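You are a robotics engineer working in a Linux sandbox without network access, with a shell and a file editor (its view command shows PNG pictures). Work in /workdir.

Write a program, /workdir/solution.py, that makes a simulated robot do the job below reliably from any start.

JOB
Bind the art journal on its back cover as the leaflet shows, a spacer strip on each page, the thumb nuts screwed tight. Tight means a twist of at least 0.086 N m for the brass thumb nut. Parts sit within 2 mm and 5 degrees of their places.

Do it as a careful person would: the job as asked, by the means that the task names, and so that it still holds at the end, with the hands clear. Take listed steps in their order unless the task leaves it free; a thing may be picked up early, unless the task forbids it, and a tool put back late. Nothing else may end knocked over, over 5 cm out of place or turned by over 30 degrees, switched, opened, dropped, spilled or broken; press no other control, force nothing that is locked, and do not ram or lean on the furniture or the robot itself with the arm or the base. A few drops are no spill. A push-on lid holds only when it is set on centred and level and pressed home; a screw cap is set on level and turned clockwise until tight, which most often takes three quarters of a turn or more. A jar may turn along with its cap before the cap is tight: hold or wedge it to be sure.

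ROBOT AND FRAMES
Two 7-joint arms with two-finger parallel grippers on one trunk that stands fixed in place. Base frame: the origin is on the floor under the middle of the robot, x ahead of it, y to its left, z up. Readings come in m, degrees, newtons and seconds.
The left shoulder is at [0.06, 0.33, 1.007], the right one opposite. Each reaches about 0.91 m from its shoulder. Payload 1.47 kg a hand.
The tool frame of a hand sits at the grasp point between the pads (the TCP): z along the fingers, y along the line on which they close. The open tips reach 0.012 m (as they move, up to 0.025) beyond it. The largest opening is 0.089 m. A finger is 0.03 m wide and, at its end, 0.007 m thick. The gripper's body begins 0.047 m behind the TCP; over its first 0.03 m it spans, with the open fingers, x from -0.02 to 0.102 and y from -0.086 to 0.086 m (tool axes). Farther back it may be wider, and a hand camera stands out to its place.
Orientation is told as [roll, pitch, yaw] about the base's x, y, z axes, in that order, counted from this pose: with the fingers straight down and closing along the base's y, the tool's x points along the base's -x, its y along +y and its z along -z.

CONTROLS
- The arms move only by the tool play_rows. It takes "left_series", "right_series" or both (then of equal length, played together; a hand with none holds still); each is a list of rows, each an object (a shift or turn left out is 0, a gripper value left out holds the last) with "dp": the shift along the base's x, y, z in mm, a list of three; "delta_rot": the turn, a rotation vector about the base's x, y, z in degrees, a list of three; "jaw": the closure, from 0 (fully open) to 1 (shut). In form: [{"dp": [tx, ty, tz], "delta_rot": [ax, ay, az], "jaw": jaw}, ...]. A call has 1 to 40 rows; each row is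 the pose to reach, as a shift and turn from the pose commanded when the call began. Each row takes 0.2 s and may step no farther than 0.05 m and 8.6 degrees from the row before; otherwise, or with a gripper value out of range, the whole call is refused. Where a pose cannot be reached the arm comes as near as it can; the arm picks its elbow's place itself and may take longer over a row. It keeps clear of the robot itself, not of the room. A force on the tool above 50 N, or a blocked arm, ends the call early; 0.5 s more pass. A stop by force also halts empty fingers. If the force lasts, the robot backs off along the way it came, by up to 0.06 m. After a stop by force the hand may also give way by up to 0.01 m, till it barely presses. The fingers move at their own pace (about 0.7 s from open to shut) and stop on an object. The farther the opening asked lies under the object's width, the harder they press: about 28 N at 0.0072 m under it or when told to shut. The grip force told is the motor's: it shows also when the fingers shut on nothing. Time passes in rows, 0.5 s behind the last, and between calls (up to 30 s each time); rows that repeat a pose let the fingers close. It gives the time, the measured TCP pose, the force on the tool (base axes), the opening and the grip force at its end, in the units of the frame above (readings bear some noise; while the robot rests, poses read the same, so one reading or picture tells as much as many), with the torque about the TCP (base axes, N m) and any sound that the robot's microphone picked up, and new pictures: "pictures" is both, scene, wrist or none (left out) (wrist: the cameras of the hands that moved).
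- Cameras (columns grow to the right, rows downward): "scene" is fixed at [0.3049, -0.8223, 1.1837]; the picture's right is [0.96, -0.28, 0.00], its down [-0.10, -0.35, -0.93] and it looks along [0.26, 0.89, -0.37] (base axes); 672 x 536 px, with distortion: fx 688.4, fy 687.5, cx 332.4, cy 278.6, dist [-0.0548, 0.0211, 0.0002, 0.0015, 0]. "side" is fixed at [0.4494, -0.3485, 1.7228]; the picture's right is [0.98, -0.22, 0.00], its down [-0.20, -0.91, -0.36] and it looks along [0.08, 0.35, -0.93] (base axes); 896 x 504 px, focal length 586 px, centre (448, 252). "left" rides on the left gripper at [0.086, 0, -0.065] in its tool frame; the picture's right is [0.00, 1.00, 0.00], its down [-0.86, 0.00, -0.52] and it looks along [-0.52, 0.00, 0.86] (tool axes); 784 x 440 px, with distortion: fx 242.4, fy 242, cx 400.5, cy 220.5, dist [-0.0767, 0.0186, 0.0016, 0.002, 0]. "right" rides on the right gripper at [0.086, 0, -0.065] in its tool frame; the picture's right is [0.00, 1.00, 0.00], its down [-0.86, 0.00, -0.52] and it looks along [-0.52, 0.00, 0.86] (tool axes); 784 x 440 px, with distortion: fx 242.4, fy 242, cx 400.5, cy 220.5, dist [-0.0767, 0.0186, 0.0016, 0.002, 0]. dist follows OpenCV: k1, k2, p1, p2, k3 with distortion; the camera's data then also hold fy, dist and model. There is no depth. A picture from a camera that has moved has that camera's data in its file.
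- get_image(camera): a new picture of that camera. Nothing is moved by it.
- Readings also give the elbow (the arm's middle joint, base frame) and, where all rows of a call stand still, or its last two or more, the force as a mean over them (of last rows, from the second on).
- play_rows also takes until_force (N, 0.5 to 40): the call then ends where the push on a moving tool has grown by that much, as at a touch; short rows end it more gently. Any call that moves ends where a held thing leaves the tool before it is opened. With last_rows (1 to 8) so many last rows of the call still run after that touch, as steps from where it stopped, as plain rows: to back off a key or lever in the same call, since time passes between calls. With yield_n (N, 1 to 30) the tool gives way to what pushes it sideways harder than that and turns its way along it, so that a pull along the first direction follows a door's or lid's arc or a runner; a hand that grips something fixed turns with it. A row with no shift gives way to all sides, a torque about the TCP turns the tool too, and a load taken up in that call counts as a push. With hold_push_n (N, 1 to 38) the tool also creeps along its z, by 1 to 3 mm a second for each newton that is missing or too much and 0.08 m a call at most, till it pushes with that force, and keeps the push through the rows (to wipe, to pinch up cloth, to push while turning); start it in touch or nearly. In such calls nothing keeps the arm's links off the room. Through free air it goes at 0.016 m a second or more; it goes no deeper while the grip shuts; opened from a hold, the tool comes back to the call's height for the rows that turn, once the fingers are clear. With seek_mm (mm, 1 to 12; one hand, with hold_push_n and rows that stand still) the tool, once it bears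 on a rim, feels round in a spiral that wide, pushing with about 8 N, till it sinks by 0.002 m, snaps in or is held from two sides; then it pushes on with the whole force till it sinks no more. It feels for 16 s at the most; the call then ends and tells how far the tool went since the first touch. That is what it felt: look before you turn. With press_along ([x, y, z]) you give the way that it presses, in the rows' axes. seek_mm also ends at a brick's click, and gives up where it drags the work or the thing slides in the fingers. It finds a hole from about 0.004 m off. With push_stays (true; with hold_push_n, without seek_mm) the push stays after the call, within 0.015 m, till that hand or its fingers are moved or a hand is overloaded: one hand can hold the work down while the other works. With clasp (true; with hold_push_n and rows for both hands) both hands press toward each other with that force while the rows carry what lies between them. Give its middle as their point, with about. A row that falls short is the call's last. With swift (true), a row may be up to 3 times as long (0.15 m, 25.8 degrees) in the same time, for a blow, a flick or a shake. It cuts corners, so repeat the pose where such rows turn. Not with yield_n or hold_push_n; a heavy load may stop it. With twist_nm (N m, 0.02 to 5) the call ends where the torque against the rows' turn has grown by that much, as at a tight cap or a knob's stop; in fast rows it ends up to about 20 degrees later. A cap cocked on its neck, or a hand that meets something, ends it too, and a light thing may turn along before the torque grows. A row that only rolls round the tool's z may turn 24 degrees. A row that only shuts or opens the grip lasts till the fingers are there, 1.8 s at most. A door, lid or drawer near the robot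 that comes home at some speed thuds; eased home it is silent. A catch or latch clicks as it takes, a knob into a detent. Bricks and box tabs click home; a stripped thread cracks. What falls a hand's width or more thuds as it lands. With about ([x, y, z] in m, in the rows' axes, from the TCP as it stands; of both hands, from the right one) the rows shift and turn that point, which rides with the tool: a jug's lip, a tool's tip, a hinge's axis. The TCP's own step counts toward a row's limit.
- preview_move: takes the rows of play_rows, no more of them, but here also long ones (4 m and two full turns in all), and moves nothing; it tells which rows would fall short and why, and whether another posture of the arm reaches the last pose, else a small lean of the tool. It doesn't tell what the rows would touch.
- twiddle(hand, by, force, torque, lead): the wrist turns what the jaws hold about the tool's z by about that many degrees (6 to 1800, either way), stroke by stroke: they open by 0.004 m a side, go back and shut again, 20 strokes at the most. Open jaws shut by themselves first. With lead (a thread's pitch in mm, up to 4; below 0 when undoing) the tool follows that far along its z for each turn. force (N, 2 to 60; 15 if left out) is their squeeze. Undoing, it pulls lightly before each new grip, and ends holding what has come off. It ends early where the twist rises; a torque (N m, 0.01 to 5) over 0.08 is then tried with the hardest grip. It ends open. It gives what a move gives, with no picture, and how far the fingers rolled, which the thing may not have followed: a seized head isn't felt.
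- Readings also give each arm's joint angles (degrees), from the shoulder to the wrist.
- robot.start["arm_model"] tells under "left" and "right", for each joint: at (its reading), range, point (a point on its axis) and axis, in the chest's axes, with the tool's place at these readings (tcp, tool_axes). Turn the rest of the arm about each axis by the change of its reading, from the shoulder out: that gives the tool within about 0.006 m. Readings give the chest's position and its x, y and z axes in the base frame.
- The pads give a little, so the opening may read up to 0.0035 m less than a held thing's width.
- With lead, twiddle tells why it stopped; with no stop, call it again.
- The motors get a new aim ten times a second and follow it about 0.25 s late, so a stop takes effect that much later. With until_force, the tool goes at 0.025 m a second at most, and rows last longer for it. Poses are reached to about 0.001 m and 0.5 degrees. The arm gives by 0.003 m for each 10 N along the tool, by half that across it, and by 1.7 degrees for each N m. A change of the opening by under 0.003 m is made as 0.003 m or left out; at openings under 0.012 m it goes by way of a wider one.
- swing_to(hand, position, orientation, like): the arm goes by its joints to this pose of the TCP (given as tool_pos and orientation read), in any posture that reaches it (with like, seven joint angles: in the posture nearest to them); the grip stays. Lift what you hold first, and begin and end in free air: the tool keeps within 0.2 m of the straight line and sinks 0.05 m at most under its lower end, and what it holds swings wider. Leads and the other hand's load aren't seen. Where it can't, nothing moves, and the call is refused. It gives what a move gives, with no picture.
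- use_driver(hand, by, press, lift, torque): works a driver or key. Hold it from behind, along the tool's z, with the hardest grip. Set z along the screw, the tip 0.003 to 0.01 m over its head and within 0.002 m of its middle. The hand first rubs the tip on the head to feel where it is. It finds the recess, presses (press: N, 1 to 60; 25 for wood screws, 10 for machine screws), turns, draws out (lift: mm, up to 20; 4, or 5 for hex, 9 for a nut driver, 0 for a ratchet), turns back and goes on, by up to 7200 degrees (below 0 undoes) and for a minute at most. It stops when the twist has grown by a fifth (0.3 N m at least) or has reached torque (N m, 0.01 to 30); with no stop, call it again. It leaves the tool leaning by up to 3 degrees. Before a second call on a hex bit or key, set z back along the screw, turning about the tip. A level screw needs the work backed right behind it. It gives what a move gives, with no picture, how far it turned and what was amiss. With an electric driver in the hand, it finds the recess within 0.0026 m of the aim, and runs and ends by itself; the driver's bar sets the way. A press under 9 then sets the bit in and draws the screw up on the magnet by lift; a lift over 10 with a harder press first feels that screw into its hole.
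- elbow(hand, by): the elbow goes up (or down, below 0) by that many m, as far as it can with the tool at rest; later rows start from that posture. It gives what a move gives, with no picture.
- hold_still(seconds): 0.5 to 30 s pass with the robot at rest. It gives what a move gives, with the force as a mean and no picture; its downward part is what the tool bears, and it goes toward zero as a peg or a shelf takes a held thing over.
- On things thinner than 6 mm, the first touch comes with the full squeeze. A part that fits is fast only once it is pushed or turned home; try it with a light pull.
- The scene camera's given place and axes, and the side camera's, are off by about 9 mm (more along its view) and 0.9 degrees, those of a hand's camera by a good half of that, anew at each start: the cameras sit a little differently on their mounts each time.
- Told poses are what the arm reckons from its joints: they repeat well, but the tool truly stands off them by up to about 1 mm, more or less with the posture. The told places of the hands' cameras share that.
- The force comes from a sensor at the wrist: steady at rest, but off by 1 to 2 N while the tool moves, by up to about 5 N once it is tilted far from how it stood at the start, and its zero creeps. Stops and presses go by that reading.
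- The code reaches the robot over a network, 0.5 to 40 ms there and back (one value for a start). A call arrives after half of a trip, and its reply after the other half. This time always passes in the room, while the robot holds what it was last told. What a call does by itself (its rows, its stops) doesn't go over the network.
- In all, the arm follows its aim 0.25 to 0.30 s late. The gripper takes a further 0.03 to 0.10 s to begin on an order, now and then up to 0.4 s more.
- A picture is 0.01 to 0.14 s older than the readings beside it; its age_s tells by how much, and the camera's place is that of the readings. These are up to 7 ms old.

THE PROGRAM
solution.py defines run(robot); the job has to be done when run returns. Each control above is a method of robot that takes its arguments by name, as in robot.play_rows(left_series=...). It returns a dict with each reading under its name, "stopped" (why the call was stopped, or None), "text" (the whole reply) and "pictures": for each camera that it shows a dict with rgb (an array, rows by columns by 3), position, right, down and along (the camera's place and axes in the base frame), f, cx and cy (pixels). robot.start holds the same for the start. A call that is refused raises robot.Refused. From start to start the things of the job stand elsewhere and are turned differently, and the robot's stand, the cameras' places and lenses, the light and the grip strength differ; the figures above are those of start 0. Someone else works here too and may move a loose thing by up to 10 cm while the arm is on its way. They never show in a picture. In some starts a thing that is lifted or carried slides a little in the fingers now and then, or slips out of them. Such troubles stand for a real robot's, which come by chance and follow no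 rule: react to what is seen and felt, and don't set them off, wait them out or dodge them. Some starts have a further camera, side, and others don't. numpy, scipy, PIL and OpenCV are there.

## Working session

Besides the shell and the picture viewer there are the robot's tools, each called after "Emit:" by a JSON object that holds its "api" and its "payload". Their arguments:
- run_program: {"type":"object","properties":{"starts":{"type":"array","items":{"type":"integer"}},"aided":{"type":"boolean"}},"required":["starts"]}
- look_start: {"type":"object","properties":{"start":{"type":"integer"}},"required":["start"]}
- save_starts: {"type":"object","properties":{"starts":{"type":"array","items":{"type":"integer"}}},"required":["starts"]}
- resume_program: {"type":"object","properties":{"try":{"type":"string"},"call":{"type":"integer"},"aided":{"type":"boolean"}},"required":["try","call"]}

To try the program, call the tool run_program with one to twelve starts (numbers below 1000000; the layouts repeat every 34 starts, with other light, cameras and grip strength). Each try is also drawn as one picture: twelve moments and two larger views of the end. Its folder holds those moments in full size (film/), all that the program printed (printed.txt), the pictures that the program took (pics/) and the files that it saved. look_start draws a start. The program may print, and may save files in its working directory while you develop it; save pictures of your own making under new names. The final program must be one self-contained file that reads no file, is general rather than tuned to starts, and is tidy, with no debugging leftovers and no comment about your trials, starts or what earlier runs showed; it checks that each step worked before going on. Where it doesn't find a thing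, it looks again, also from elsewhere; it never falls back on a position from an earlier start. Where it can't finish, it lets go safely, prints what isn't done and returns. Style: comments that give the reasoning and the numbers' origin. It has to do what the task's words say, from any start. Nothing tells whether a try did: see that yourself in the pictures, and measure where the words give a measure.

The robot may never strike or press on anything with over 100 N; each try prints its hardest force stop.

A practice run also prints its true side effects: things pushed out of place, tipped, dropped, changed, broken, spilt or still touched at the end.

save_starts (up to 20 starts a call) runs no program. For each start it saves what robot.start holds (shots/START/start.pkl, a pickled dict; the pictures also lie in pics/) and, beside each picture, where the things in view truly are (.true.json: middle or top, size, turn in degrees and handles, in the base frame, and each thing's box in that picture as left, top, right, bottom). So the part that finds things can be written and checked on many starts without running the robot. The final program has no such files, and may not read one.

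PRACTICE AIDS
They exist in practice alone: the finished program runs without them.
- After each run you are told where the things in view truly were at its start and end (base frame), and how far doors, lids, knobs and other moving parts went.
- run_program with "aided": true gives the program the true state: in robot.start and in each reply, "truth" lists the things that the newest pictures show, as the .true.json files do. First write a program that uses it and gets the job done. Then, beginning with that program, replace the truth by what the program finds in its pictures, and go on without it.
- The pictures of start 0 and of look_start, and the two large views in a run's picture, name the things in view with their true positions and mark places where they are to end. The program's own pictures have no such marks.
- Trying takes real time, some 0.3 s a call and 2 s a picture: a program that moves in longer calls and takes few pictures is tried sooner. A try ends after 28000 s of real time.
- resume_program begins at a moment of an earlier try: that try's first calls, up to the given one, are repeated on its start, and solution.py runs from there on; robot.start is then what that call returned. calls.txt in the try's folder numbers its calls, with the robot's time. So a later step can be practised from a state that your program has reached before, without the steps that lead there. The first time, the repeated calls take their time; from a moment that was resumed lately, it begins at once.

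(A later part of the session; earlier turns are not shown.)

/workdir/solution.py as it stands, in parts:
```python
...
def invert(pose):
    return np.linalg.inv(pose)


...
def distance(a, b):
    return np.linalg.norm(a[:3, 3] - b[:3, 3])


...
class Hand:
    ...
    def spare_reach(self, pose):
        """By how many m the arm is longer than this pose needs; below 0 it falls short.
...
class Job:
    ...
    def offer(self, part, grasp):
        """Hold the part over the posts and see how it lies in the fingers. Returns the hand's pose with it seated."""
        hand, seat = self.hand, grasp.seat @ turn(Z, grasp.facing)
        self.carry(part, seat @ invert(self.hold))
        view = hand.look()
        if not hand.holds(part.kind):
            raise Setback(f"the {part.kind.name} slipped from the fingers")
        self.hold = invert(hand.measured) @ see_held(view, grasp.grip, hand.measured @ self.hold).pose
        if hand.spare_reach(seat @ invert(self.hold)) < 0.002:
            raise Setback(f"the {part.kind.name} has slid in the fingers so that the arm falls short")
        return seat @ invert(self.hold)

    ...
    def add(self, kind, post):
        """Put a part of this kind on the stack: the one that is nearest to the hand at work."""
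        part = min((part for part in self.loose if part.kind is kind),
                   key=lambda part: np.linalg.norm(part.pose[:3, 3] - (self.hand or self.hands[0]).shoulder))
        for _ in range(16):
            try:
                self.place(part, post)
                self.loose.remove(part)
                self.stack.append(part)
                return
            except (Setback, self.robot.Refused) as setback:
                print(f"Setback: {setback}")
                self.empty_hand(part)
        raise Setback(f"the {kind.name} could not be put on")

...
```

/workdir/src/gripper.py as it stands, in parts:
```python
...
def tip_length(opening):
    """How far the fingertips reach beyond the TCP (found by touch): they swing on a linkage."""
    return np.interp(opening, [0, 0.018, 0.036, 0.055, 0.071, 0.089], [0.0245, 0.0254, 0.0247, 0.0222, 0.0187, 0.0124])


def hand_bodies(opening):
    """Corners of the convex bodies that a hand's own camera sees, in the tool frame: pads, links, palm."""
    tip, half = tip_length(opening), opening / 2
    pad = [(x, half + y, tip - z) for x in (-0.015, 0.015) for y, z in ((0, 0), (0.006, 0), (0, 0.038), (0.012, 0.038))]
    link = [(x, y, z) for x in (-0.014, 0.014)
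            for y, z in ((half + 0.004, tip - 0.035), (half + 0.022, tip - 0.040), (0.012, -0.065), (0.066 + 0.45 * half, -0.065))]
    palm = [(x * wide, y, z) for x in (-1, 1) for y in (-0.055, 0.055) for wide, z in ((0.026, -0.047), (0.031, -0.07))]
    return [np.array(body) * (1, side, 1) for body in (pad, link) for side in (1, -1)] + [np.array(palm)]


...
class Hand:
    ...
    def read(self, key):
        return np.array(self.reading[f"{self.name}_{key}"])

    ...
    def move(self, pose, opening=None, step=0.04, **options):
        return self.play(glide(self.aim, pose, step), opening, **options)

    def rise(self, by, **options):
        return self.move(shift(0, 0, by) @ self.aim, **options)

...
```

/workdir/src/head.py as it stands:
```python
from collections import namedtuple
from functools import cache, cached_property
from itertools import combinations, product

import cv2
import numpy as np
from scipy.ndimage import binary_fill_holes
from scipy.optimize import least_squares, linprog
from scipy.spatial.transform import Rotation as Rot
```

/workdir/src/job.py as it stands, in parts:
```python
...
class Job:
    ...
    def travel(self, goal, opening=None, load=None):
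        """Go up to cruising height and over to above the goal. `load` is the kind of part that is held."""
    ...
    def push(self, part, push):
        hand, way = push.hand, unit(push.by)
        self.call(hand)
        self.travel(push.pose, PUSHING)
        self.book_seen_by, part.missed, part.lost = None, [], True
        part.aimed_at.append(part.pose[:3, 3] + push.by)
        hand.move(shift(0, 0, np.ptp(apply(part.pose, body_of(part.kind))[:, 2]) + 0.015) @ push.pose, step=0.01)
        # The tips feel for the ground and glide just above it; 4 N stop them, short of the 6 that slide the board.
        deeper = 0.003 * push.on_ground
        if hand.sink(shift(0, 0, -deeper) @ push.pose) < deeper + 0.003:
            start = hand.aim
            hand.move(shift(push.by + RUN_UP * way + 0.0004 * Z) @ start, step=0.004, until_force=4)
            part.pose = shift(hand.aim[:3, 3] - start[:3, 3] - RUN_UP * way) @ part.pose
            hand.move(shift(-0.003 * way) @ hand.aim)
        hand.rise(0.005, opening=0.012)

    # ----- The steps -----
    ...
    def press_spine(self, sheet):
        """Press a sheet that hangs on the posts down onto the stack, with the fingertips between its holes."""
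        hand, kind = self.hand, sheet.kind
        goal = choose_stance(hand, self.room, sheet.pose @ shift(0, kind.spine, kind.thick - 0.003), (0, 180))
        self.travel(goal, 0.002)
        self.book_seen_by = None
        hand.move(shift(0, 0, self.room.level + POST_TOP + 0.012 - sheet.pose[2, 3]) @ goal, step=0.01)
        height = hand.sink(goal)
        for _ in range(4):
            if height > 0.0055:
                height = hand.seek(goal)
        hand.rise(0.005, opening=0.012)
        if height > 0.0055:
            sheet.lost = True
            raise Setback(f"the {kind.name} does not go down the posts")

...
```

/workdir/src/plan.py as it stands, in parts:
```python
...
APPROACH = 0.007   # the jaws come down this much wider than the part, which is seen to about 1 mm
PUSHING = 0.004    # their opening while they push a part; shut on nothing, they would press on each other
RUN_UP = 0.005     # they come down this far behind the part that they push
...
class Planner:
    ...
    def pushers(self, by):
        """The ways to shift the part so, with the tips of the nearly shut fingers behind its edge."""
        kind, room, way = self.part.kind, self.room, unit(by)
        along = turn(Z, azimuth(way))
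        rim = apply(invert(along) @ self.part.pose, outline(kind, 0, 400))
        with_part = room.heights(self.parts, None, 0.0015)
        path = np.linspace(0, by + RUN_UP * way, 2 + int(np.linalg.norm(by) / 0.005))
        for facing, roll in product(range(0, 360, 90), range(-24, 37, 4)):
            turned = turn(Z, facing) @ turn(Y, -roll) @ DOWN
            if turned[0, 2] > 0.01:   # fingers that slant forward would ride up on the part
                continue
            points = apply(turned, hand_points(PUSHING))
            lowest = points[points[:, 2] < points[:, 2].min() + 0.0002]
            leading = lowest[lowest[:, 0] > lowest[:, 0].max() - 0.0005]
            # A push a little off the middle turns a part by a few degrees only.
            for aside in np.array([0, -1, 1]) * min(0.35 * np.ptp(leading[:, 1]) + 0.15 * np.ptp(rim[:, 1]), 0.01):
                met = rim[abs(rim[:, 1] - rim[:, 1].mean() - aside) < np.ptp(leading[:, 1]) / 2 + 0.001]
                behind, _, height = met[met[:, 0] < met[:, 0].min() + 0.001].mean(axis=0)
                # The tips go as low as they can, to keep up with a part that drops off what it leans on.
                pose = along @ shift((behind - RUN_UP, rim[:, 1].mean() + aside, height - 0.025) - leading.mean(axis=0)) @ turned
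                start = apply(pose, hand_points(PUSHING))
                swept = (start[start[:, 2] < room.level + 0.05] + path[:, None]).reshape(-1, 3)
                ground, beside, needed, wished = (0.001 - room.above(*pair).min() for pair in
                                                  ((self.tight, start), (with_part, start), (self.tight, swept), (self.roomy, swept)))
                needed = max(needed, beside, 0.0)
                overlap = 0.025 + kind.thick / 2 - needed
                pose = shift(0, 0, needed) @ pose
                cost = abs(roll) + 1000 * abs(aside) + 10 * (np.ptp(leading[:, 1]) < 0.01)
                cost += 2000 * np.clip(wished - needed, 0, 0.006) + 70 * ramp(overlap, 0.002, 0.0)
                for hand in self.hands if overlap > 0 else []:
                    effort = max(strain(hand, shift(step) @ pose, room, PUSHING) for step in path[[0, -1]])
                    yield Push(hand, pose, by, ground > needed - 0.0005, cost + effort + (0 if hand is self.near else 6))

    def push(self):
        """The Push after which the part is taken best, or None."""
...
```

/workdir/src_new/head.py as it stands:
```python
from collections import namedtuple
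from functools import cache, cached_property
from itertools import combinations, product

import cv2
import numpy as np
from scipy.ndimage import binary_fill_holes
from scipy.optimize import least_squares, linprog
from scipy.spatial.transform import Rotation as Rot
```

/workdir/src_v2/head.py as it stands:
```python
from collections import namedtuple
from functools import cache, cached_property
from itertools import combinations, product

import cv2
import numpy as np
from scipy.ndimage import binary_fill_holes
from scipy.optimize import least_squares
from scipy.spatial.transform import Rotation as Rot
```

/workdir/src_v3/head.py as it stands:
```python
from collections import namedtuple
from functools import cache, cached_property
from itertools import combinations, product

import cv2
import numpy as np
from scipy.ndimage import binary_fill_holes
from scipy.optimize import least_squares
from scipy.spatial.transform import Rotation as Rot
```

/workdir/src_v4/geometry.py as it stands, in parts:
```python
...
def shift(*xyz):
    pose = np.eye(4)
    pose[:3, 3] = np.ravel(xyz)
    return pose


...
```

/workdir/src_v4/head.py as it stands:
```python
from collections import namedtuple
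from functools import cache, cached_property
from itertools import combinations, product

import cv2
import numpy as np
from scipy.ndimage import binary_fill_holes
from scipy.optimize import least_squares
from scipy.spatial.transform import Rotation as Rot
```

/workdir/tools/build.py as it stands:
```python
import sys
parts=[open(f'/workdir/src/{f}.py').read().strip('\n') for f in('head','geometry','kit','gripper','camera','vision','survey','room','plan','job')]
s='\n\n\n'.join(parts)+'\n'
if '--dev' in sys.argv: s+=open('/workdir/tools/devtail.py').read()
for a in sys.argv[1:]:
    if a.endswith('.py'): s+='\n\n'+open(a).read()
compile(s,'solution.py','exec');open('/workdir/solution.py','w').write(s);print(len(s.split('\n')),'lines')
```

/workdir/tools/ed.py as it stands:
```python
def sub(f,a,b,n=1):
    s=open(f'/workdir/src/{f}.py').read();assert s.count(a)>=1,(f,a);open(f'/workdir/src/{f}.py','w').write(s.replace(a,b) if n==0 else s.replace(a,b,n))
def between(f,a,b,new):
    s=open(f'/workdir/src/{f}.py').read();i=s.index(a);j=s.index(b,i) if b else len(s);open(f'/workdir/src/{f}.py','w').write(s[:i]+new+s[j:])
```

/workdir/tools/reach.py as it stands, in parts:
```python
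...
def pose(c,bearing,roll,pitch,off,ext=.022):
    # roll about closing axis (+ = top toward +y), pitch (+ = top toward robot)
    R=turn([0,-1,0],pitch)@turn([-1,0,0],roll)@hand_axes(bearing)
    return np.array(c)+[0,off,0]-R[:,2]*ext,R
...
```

```bash
cd /workdir; cp -r src src_v5; cat > /tmp/e1.py <<'EOF'
exec(open('/workdir/tools/ed.py').read())
sub('gripper','''    """Corners of the convex bodies that a hand's own camera sees, in the tool frame: pads, links, palm."""
    tip, half = tip_length(opening), opening / 2
    pad = [(x, half + y, tip - z) for x in (-0.015, 0.015) for y, z in ((0, 0), (0.006, 0), (0, 0.038), (0.012, 0.038))]
''','''    """Corners of the convex bodies that a hand's own camera sees, in the tool frame:
    the pads, the ribs on their backs, the links and the palm."""
    tip, half = tip_length(opening), opening / 2
    pad = list(product((-0.015, 0.015), (half, half + 0.0065), (tip, tip - 0.038)))
    rib = list(product((-0.010, 0.010), (half + 0.0065, half + 0.014), (tip - 0.008, tip - 0.038)))
''')
sub('gripper','for body in (pad, link) for side','for body in (pad, rib, link) for side')
sub('plan','''product(range(0, 360, 90), range(-24, 37, 4)):
            turned''','''product(range(0, 360, 90), range(-24, 37, 8)):
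            turned''')
sub('plan','''            for aside in np.array([0, -1, 1]) * min(0.35 * np.ptp(leading[:, 1]) + 0.15 * np.ptp(rim[:, 1]), 0.01):
''','''            tips = np.ptp(leading[:, 1])
            for aside in np.linspace(-1, 1, 7) * (0.35 * tips if kind.round else tips / 2 + min(np.ptp(rim[:, 1]) / 4, 0.01)):
''')
sub('plan','< np.ptp(leading[:, 1]) / 2 + 0.001]','< tips / 2 + 0.001]')
sub('plan','10 * (np.ptp(leading[:, 1]) < 0.01)','10 * (tips < 0.01)')
sub('job','''            start = hand.aim
            hand.move(shift(push.by + RUN_UP * way + 0.0004 * Z) @ start, step=0.004, until_force=4)
            part.pose''','''            start = hand.aim
            for height in (0.0007, 0.0011, 0.0015):
                hand.rise(start[2, 3] + height - hand.aim[2, 3])
                if not hand.move(shift(push.by + RUN_UP * way + height * Z) @ start, step=0.004, until_force=4):
                    break
            part.pose''')
EOF
python3 /tmp/e1.py; python3 tools/build.py; (python3 tools/hard.py 0 > /tmp/h0.txt 2>&1 &  python3 tools/hard.py 1 > /tmp/h1.txt 2>&1; wait); cat /tmp/h0.txt /tmp/h1.txt
```

```text
1672 lines
11 blue  (-90,236,755) t0,-14 rest z756 t15: l r0 p-4 o0 c177 ov-0.9 | push [ 0. 40.] l bearing -90 lean [0. 0.] tip z758.0  c68 -> t12 l r-4 p0 o45 c37 t 0.7 12.1
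11 blue  (-80,236,754) t0,-10 rest z755 t12: none | push [ 0. 40.] l bearing -90 lean [0. 0.] tip z750.0 G c86 -> t12 l r8 p0 o-45 c61 t 0.6 9.7
11 green (76,233,757) t0,0 rest z757 t18: none | push [-18.   0.] l bearing -0 lean [ -0. -32.] tip z752.2  c179 -> t0 l r0 p-7 o-10 c112 t 0.3 6.5
16 space (-46,43,749) t0,0 rest z749 t0: l r0 p0 o-45 c80 ov2.0 | push [4. 0.] l bearing -90 lean [0. 0.] tip z750.0 G c90 -> t0 l r0 p0 o-45 c80 t 0.7 14.0
11 space (-46,10,749) t0,0 rest z749 t0: none | push [ 0. 40.] l bearing -90 lean [-24.   0.] tip z751.7 G c184 -> t0 l r0 p0 o-45 c80 t 0.6 10.6
16 space (-44,-28,752) t3,0 rest z749 t0: r r36 p7 o-45 c282 ov-0.3 | push [  0. -60.] l bearing -90 lean [-0.  0.] tip z750.0 G c105 -> t0 r r0 p0 o-10 c57 t 0.8 12.4
11 blue  (-4,2,777) t0,40 rest z780 t37: l r0 p0 o0 c213 ov0.1 | push [-40.   0.] l bearing -0 lean [ -0. -16.] tip z788.3  c115 -> t0 l r0 p0 o0 c79 t 1.1 13.3
11 blue  (-16,20,760) t0,0 rest z760 t0: l r8 p0 o-45 c91 ov2.1 | push [ 0. 26.] l bearing -90 lean [-24.   0.] tip z761.0 G c96 -> t0 l r0 p0 o-45 c34 t 0.5 13.6
11 washe (-21,-56,784) t0,0 rest z784 t0: r r8 p0 o0 c68 ov1.6 | push [-4. -4.] r bearing 45 lean [ 11. -11.] tip z785.2 G c70 -> t0 r r20 p0 o0 c35 t 1.0 48.5
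11 washe (0,-76,749) t0,0 rest z749 t0: none | push [-60.   0.] r bearing -0 lean [ -0. -24.] tip z751.7 G c180 -> t0 r r0 p0 o0 c53 t 0.6 11.3
11 thumb (42,10,749) t0,0 rest z749 t0: none | push [-7. -7.] l bearing -45 lean [-17. -17.] tip z753.7  c458 -> t0 none t 0.4 2.7
22 blue  (-84,236,754) t0,-12 rest z755 t13: none | push [ 0. 40.] l bearing -90 lean [0. 0.] tip z750.0 G c93 -> t13 l r8 p0 o-45 c62 t 0.7 11.6
11 yello (-2,0,780) t0,33 rest z781 t38: l r0 p0 o0 c95 ov2.7 | push [-80.   0.] l bearing -0 lean [ -0. -24.] tip z789.2  c127 -> t12 l r20 p0 o0 c76 t 0.9 11.7
22 green (36,236,758) t0,-3 rest z755 t12: l r0 p4 o0 c98 ov2.1 | push [18.  0.] l bearing -90 lean [0. 0.] tip z760.3 G c16 -> t0 l r0 p0 o0 c8 t 0.7 20.7
16 space (-46,0,749) t0,0 rest z749 t0: none | push [ 0. 80.] l bearing -90 lean [-24.   0.] tip z751.7 G c171 -> t0 l r0 p0 o-20 c56 t 0.8 13.7
22 space (-46,0,749) t0,0 rest z749 t0: none | push [  0. -60.] l bearing -90 lean [-0.  0.] tip z750.0 G c206 -> t0 l r0 p0 o30 c167 t 0.9 15.1
5 front (-18,-17,781) t0,5 rest z778 t0: r r0 p4 o10 c103 ov3.3 | push [  0. -60.] r bearing 90 lean [-0. -0.] tip z779.2 G c35 -> t20 r r0 p0 o-10 c11 t 0.7 20.1
5 blue  (-6,0,774) t0,31 rest z763 t7: l r0 p0 o0 c119 ov1.6 | push [-80.   0.] r bearing 90 lean [-0. -0.] tip z783.6  c66 -> t0 l r16 p0 o0 c35 t 1.0 6.0
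23 pink  (-16,-20,776) t0,0 rest z773 t0: r r0 p0 o10 c83 ov1.4 | push [  0. -60.] r bearing 90 lean [ 8. -0.] tip z773.9 G c45 -> t8 r r0 p0 o-10 c11 t 0.5 16.2
11 washe (-40,-56,752) t0,25 rest z749 t0: none t 0.1 0.4
17 washe (3,-70,749) t0,0 rest z749 t0: none t 1.0 0.4
```

```bash
cd /workdir; cat tools/build.py | head -30; mv src src_new; cp -r src_v5 src; python3 tools/build.py; (python3 tools/hard.py 0 17 19 8 10 > /tmp/h0.txt 2>&1 &  python3 tools/hard.py 1 17 19 8 10 > /tmp/h1.txt 2>&1; wait); cat /tmp/h0.txt /tmp/h1.txt; rm -r src; mv src_new src; python3 tools/build.py; python3 tools/plantest.py 0 5 11 23 2>&1 | tail -60
```

```text
import sys
parts=[open(f'/workdir/src/{f}.py').read().strip('\n') for f in('head','geometry','kit','gripper','camera','vision','survey','room','plan','job')]
s='\n\n\n'.join(parts)+'\n'
if '--dev' in sys.argv: s+=open('/workdir/tools/devtail.py').read()
for a in sys.argv[1:]:
    if a.endswith('.py'): s+='\n\n'+open(a).read()
compile(s,'solution.py','exec');open('/workdir/solution.py','w').write(s);print(len(s.split('\n')),'lines')
1666 lines
11 washe (-40,-56,752) t0,25 rest z749 t0: none | push [  0. -40.] r bearing 90 lean [ 4. -0.] tip z750.0 G c97 -> t0 r r0 p0 o0 c52 t 0.1 14.5
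11 space (-46,10,749) t0,0 rest z749 t0: none | push [  0. -80.] l bearing -90 lean [-0.  0.] tip z750.0 G c112 -> t0 r r0 p0 o-20 c74 t 0.7 11.5
17 washe (3,-70,749) t0,0 rest z749 t0: none | push [-12.   0.] r bearing 90 lean [-4. -0.] tip z750.0 G c418 -> t0 none t 1.0 2.3
16 space (-44,-28,752) t3,0 rest z749 t0: r r36 p4 o-45 c257 ov-0.6 | push [  0. -60.] l bearing -90 lean [-0.  0.] tip z750.0 G c88 -> t0 r r0 p0 o-10 c57 t 0.8 11.9
1672 lines
0 blu:l r0|spa:l r0|yel:r r0|spa:r r0|gre:l r0 o-20|spa:l r0|pin:l r0|spa:l r0|fro:r r0 o-20|was:r r0|was:r r0|thu:r r-4 b164>120 h13 UP0.4|thu:r r0 b91>120 h0 8
5 blu:r r0|spa:r r0|yel:r r0|spa:r r0|gre:l r28 o-10|spa:r r0|pin:r r20|spa:r r0|fro:r r0 o-20|was:r r0|was:r r0|thu:r r0 b-1>120 h13|thu:r r-8 b143>150 h15 UP0.8 8
11 blu:l r24|spa:l r40|yel:r r36|spa:l r40|gre:NONE|spa:l r40|pin:l r24|spa:l r40|fro:NONE|was:l r20 OV3.5|was:l r24 OV3.1|thu:r r16 b87>59 h23 UP1.8|thu:l r12 b-93>0 h17 UP1.4 8
23 blu:r r8|spa:r r20|yel:r r4|spa:r r20|gre:NONE|spa:r r20|pin:r r36 o-20|spa:r r20|fro:NONE|was:r r4|was:r r8|thu:r r4 b93>59 h5|thu:r r8 b45>45 h8 UP1.2 7
```

```bash
cd /workdir; cat > /tmp/e2.py <<'EOF'
exec(open('/workdir/tools/ed.py').read())
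sub('plan','PUSHING = 0.004    # their opening while they push a part;','PUSHING = 0.002    # their opening while they push a part;')
sub('plan','(0.35 * tips if kind.round','(0.45 * tips if kind.round')
sub('job','self.travel(goal, 0.002)','self.travel(goal, PUSHING)')
EOF
python3 /tmp/e2.py; python3 tools/build.py; (python3 tools/hard.py 0 17 19 8 10 20 9 > /tmp/h0.txt 2>&1 &  python3 tools/hard.py 1 17 19 8 10 20 9 > /tmp/h1.txt 2>&1; wait); cat /tmp/h0.txt /tmp/h1.txt;  mv src src_new; cp -r src_v5 src; python3 tools/build.py; python3 tools/plantest.py 0 5 11 23 2>&1 | tail -60; rm -r src; mv src_new src; python3 tools/build.py; cat tools/plantest.py
```

```text
1672 lines
11 washe (-40,-56,752) t0,25 rest z749 t0: none | push [  0. -40.] r bearing 90 lean [ 8. -0.] tip z752.4  c98 -> t0 r r0 p0 o0 c52 t 0.1 16.7
11 space (-46,10,749) t0,0 rest z749 t0: none | push [ 0. 40.] l bearing -90 lean [-24.   0.] tip z751.7 G c179 -> t0 l r0 p0 o-45 c80 t 0.7 11.0
11 thumb (42,10,749) t0,0 rest z749 t0: none | push [-7. -7.] l bearing -45 lean [-17. -17.] tip z756.3  c457 -> t0 none t 0.5 3.0
17 washe (3,-70,749) t0,0 rest z749 t0: none t 1.0 0.4
16 space (-44,-28,752) t3,0 rest z749 t0: r r36 p7 o-45 c282 ov-0.3 | push [  0. -60.] l bearing 90 lean [-0. -0.] tip z750.0 G c99 -> t0 r r0 p0 o-10 c57 t 0.9 13.3
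22 space (-46,0,749) t0,0 rest z749 t0: none | push [  0. -60.] l bearing -90 lean [-0.  0.] tip z750.0 G c199 -> t0 l r0 p0 o30 c167 t 1.0 15.3
1666 lines
0 blu:l r0|spa:l r0|yel:r r0|spa:r r0|gre:l r0 o-20|spa:l r0|pin:l r0|spa:l r0|fro:r r0 o-20|was:r r0|was:r r0|thu:r r-4 b164>120 h13 UP0.4|thu:r r0 b91>120 h0 7
5 blu:r r0|spa:r r0|yel:r r0|spa:r r0|gre:l r28 o-10|spa:r r0|pin:r r20|spa:r r0|fro:r r0 o-20|was:r r0|was:r r0|thu:r r0 b-1>120 h13|thu:r r-8 b143>150 h15 UP0.8 8
11 blu:l r24|spa:l r40|yel:r r36|spa:l r40|gre:NONE|spa:l r40|pin:l r24|spa:l r40|fro:NONE|was:l r20 OV3.5|was:l r24 OV3.1|thu:r r16 b87>59 h23 UP1.8|thu:l r12 b-93>0 h12 UP2.0 7
23 blu:r r8|spa:r r20|yel:r r4|spa:r r20|gre:NONE|spa:r r20|pin:r r36 o-20|spa:r r20|fro:NONE|was:r r4|was:r r8|thu:r r4 b93>59 h5|thu:r r8 b45>45 h8 UP1.2 7
1672 lines
exec(open('/workdir/tools/lib.py').read())
sys.path.insert(0,'/workdir/tools');from lay import layout
class Rb: pass
info,V=views(0);M=mounts();b0=shift(info['B']-[0,0,.003]);spots=np.vstack([M[0,n][1] for n in('left','right')])
R0=Room(V,b0,find_leaflet(spots,b0));L0=invert(b0)@R0.leaflet
def world(s):
    B,nuts,g=layout(s);rb=Rb();rb.start=pickle.load(open(f'/workdir/shots/{s}/start.pkl','rb'))
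    hands=[Hand(rb,'right'),Hand(rb,'left')]
    import copy;R=copy.copy(R0);R.bench=shift(*B,.757);R.leaflet=R.bench@L0
    P=lambda k,x,y,z=0:Part(k,R.bench@shift(x/1e3,y/1e3,z)@turn(Z,-90))
    parts=[P(BACK,0,0),P(BLUE,-106,236),P(STRIP,-76,76),P(YELLOW,-22,-236),P(STRIP,-76,-76),P(GREEN,62,236),P(STRIP,-120,76),P(PINK,-22,236),P(STRIP,-120,-76),P(FRONT,62,-236),P(WASHER,-106,-205),P(WASHER,-106,-265)]+[Part(NUT,tpose(n)) for n in nuts]
    return hands,R,parts
if __name__=='__main__':
  for s in map(int,sys.argv[1:]):
    hands,R,parts=world(s);near=hands[1];z=.003;out=[];t0=time.time()
    for i,p in enumerate(parts[1:]):
        x=0 if not p.kind.round else POSTS[i%2]
        seat=parts[0].pose@shift(x,BACK.spine-p.kind.spine,z)
        PL=Planner(hands,near,R,parts,p);g=PL.grasp(p.pose,seat)
        if g is None: out.append(p.kind.name[:3]+':NONE')
        else:
            near=g.hand;pose=PL.settled(g);raised=PL.raised(PL.tight,level(p.pose)@turn(Z,g.facing)@g.grip.pose,g.grip);ov=overlap_of(p.kind,p.pose,g.grip,pose)
            roll=np.degrees(np.arcsin(g.grip.pose[2,0]))
            out.append('%s:%s r%d'%(p.kind.name[:3],g.hand.name[0],round(roll))+(' o%d'%round(g.grip.offset*1e3) if abs(g.grip.offset)>1e-4 else '')+(' b%d>%d h%d'%(bearing_and_lean(pose)[0],bearing_and_lean(g.seat@turn(Z,g.facing)@g.grip.pose)[0],g.grip.handicap) if p.kind is NUT else '')+(' UP%.1f'%(raised*1e3) if raised>0 else '')+(' OV%.1f'%(ov*1e3) if ov<.0056 else ''))
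        p.pose=seat
        if not p.kind.round or i==10: z+=p.kind.thick
    print(s,'|'.join(out),round(time.time()-t0))
```

```bash
cd /workdir; cat > /tmp/e3.py <<'EOF'
exec(open('/workdir/tools/ed.py').read())
sub('job','''        """Put a part of this kind on the stack: the one that is nearest to the hand at work."""
        part = min((part for part in self.loose if part.kind is kind),
                   key=lambda part: np.linalg.norm(part.pose[:3, 3] - (self.hand or self.hands[0]).shoulder))
''','''        """Put a part of this kind on the stack: the one nearest to the book, so that none is
        carried over its like, and of two as near, the one on the side of the hand at work."""
        shoulder = (self.hand or self.hands[0]).shoulder
        part = min((part for part in self.loose if part.kind is kind),
                   key=lambda part: distance(part.pose, self.stack[0].pose) + 0.2 * np.linalg.norm(part.pose[:3, 3] - shoulder))
''')
sub('job','if hand.spare_reach(seat @ invert(self.hold)) < 0.002:','if hand.spare_reach(seat @ invert(self.hold)) < 0.0005:')
s=open('/workdir/src/head.py').read()
open('/workdir/src/head.py','w').write('''"""Binds the art journal as its leaflet shows: on the back cover's two posts go the blue, yellow, green
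and pink pages with a spacer strip on each, then the front cover, two washers and two thumb nuts.

1. The fixed cameras give the bench roughly. Each hand then looks over its half of it, finds from its
   own pictures how its camera really sits, and the parts are found by their colours and outlines.
2. Each part is measured again from close by, pinched across its width, measured once more between the
   fingers, and lowered over the posts by touch. A picture or a touch shows that it lies as it should.
3. Each nut is felt onto its post and turned down in strokes until the wrist feels it tight.

A part that has slipped or been moved is looked for, pushed clear if the fingers have no room, and taken anew.
"""
'''+s)
EOF
python3 /tmp/e3.py; python3 tools/build.py; python3 -m pyflakes solution.py 2>&1 | head; grep -n "print(" solution.py; awk 'length>140' solution.py | wc -l; cat tools/mock.py | head -60
```

```text
1685 lines
python3.13: No module named pyflakes
1633:                print(f"Setback: {setback}")
1667:                    print(f"Setback: {setback}")
1678:        print("The journal is bound.")
1680:        print(f"Not done, since {trouble}. Still to be put on: {', '.join(kind.name for kind in STEPS[done:])}.")
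1684:        print(f"The hand is not back in its place, since {trouble}.")
0
exec(open('/workdir/tools/lib.py').read());_REPLAY=True
exec(open('/workdir/tools/devtail.py').read())
info,P=load(0);M=mounts();_,V=views(0)
class Mock:
    class Refused(Exception): pass
    def __init__(s):
        s.start=pickle.load(open('/workdir/shots/0/start.pkl','rb'));s.r={k:v for k,v in s.start.items() if k!='pictures'};s.T={n:toolpose(s.r,n) for n in('left','right')};s.w=0
    def play_rows(s,**kw):
        n='left' if 'left_series' in kw else 'right';T0=s.T[n];prev=T0
        assert 1<=len(kw[n+'_series'])<=40
        if any(f.name=='_xcarry' for f in __import__('traceback').extract_stack()[-4:]): s.w=0
        for row in kw[n+'_series']:
            T=turn(row['delta_rot'])@T0;T[:3,3]=T0[:3,3]+np.array(row['dp'])/1000
            assert distance(T,prev)<.05 and np.linalg.norm(turn_between(prev,T))<8.6,(distance(T,prev),turn_between(prev,T))
            prev=T
            if 'jaw' in row: s.r[n+'_gripper_width']=max((1-row['jaw'])*.089,s.w if row['jaw']==1 or 0.03<(1-row['jaw'])*.089<s.w else 0)
        s.T[n]=T;s.r[n+'_tool_pos']=T[:3,3];s.r[n+'_orientation']=Rot.from_matrix((T@TOLD_ZERO)[:3,:3]).as_euler('xyz',degrees=True);s.r['text']='';s.r['time']+=.5+.2*len(kw[n+'_series'])
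        s.r['stopped']='twist' if 'twist_nm' in kw and np.random.rand()<.7 else None
        return dict(s.r)
    def swing_to(s,hand,position,orientation,like):
        s.r[hand+'_tool_pos']=position;s.r[hand+'_orientation']=orientation;s.T[hand]=toolpose(s.r,hand);s.r['stopped']=None;s.r['text']='';return dict(s.r)
    def hold_still(s,**kw): return dict(s.r)
    def get_image(s,camera): return {'pictures':{camera:s.start['pictures'][camera]}}
m=Mock()
Job.look_round_real=Job.look_round
def lr(self,hand,*a):
    Job.look_round_real(self,hand,*a);return [mkview(p,None) for p in P if p['cam']==hand.name]
Job.look_round=lr
def loc(self,part,views): m.w=as_gripped(part.kind,part.pose)[0].width
Job.locate=loc;Job.see_book=lambda s:np.random.rand()<.7
Job.find_book=lambda s:None
see_held=lambda v,g,p:Fit(p,0,0,0,0)
def astray(v,kind,around):
    return around@shift(0,0,.02)@turn(Z,np.random.rand()*360)@turn(X,0 if kind is NUT else 20)
see_astray=astray;spine_side=lambda v,k,p:p
_s=Hand.sink
def sink(h,pose):
    _s(h,pose);who=sys._getframe(1).f_code.co_name
    if who=='press_home': return .005
    if who=='set_on': return .006
    if who=='thread': return float(np.random.choice([.04,.02,.003]))
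    if who=='press_spine': return .02
    if who=='rub_down': return .008 if h.opening==.01 else .002
    return .001
Hand.sink=sink
for a in sys.argv[1:]: exec(open(a).read())
np.random.seed(1)
run(m)
```

```bash
cd /workdir; ls runs | tail -8; ls runs/019_start51 | head -20; sed -n 1,3p runs/019_start51/calls.txt | cut -c1-300; sed -n 100,104p runs/019_start51/calls.txt | cut -c1-400; cat tools/devtail.py; timeout 900 python3 tools/mock.py 2>&1 | tail -5
```

```text
018_start51
018_start56
019_start36
019_start39
019_start45
019_start50
019_start51
019_start56
calls.txt
film
film.png
log.txt
pics
printed.txt
rec.pkl
solution.py
1 5.6 s swing_to
2 7.6 s swing_to
3 11.2 s play_rows
100 153.4 s get_image
101 156.4 s play_rows
102 157.4 s hold_still
103 157.4 s get_image
104 168.6 s play_rows


# ===== DEV TAIL (not in the final program) =====
import pickle as _pk, time as _tm, traceback as _tb, sys as _sys
_LOG = open('log.txt', 'w', buffering=1) if not globals().get('_REPLAY') else _sys.stdout
_CAP = 2500
class _TimeUp(Exception): pass
_REC = []; _TRUTH = [None]; _NPIC = [0]
def _f(v, k=1000, d=1): return '(' + ' '.join('%.*f' % (d, x * k) for x in np.ravel(v)) + ')'
def _log(*a): _LOG.write(' '.join(map(str, a)) + '\n')
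def _pz(p): return _f(p[:3, 3]) + ' yaw %.1f tip %s' % (azimuth(p[:3, 0]), _f(np.degrees(np.arcsin(p[2, :2])), 1))
def _tr(kind, pose):
    key = {'washer': 'cream washer', 'thumb nut': 'brass thumb nut'}.get(kind.name, kind.name)
    T = [t for t in _TRUTH[0] or [] if t['name'] == key]
    if not T: return ''
    t = min(T, key=lambda t: np.linalg.norm(np.array(t['centre']) - pose[:3, 3]))
    return ' TRUE %s z %s yaw %s tilt %s' % (_f(t['centre'][:2], d=0), _f(t['foot_top_z'], d=0), t['yaw'], t['tilt'])
class _Rec:
    def __init__(s, robot): s._r = robot; s.start = robot.start; s.Refused = robot.Refused; s.keep('start', {}, robot.start)
    def keep(s, name, kw, r):
        q = dict(r); q['pictures'] = {n: {k: v for k, v in p.items() if k != 'rgb'} for n, p in (r.get('pictures') or {}).items()}
        _REC.append((name, kw, q))
        if r.get('truth') is not None: _TRUTH[0] = r['truth']
    def __getattr__(s, name):
        def call(**kw):
            r = getattr(s._r, name)(**kw); s.keep(name, kw, r)
            if r.get('time', 0) > _CAP: raise _TimeUp()
            if name == 'get_image': _NPIC[0] += 1; _log('  #%d pic %d %s' % (len(_REC) - 1, _NPIC[0], kw['camera']))
            elif name != 'hold_still':
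                h = kw.get('hand') or ('left' if 'left_series' in kw else 'right'); rows = kw.get(h + '_series', [])
                extra = [l for l in r['text'].split('\n') if not l.startswith(('left', 'right', 'time', 'chest', 'stopped'))]; extra = [e[-45:] for e in extra]
                _log('  #%d t%.0f %s n%d %s %s F%s Tz%.2f w%.1f %s %s' % (len(_REC) - 1, r['time'], h[0], len(rows), ' '.join('%s=%s' % (k[:5], v) for k, v in kw.items() if not k.endswith('series')), _f(r[h + '_tool_pos']), _f(r[h + '_wrist_force'], 1), r[h + '_wrist_torque'][2], r[h + '_gripper_width'] * 1000, ('STOP ' + r['stopped'].split(': ')[-1 if ': ' not in r['stopped'] else 1][:24]) if r['stopped'] else '', extra or ''))
            return r
        return call
def _wrap(name, show, owner=None):
    old = getattr(owner, name) if owner else globals()[name]
    def new(*a, **k):
        r = old(*a, **k); show(r, *a, **k); return r
    setattr(owner, name, new) if owner else globals().__setitem__(name, new)
_wrap('fit_outline', lambda r, v, kind, *a, **k: _log('    fit', kind.name, len(v), _pz(r.pose), 'sup', _f(r.support, 1, 2), 'b%.2f' % r.bias, _tr(kind, r.pose)))
def _lg(r, pl, place, seat=None, rough=False):
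    if _sys._getframe(2).f_code.co_name != 'push' and (seat is not None or r is None):
        _log('== %s %s' % (pl.part.kind.name, _pz(place)), r and '%s roll %.0f pitch %.0f off %.0f c%.0f facing %s' % (r.hand.name, r.grip.roll, np.degrees(np.arcsin(r.grip.pose[2, 1])), r.grip.offset * 1000, r.cost, r.facing), 'cpu %.0f wall %.0f' % (_tm.process_time(), _tm.time() - _T0))
_wrap('grasp', _lg, Planner)
_wrap('push', lambda r, pl: _log('    SLIDE', r and _f(r.by[:2], d=0), 'cpu %.0f' % _tm.process_time(), r and (r.hand.name, _pz(r.pose), r.on_ground, round(r.cost))), Planner)
_wrap('choose_stroke', lambda r, *a, **k: _log('    stroke', r[0].handicap, r[1:]))
_wrap('calibrate', lambda r, *a, **k: _log('    mount', r and (_f(r[0]), len(r[1]))))
_wrap('find_bench', lambda r, *a, **k: _log('    bench', None if r is None else _pz(r)))
_wrap('offer', lambda r, job, part, grasp: _log('    held vs grip', _pz(grasp.grip.pose @ job.hold), 'seat', _pz(grasp.seat)), Job)
_wrap('see_book', lambda r, job: _log('    book', r, _pz(job.stack[0].pose), _tr(BACK, job.stack[0].pose)), Job)
_wrap('see_astray', lambda r, v, kind, *a: _log('    ASTRAY', kind.name, None if r is None else _pz(r) + _tr(kind, r)))
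_wrap('lean_to_fit', lambda r, *a: _log('      lean %.2f' % r[0], _pz(r[1])))
_wrap('seek', lambda r, h, g: _log('    SEEK'), Hand)
_wrap('press_spine', lambda r, *a: _log('    PRESSED'), Job)
_wrap('add', lambda r, job, kind, post: _log('DONE', kind.name, len(job.stack) - 1), Job)
_wrap('lay_down', lambda r, job, part: _log('    LAID', _pz(part.pose), part.lost), Job)
_wrap('sink', lambda r, *a: _log('    left %.1f' % (r * 1000)), Hand)
_oi = Setback.__init__
def _ni(s, *a): _oi(s, *a); _log('!! SETBACK', *a)
_print = print
def print(*a):
    if 'file' not in a and not str(a[0]).startswith('Setback'): _print(*a)
Setback.__init__ = _ni
_run = run; _T0 = _tm.time()
def run(robot):
    try: _run(_Rec(robot))
    except _TimeUp: _log('TIME UP'); print('time up')
    except Exception: _log(_tb.format_exc()); print(_tb.format_exc()[-600:])
    finally:
        _log('END cpu %.0f wall %.0f' % (_tm.process_time(), _tm.time() - _T0))
        if not globals().get('_REPLAY'): _pk.dump(_REC, open('rec.pkl', 'wb'))
The journal is bound.
  #634 t934 r n2  (666.3 17.6 838.1) F(0.0 0.0 0.0) Tz0.00 w28.0  ['']
  #635 t938 r n14  (510.0 -489.9 1007.2) F(0.0 0.0 0.0) Tz0.00 w89.0  ['']
  #636 t938 r n1  (510.0 -489.9 1007.2) F(0.0 0.0 0.0) Tz0.00 w89.0  ['']
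END cpu 31 wall 30
```

```bash
cd /workdir; sed -i 's/^_CAP = 2500/_CAP = 3000/' tools/devtail.py; python3 tools/build.py --dev
```

```text
1756 lines
```

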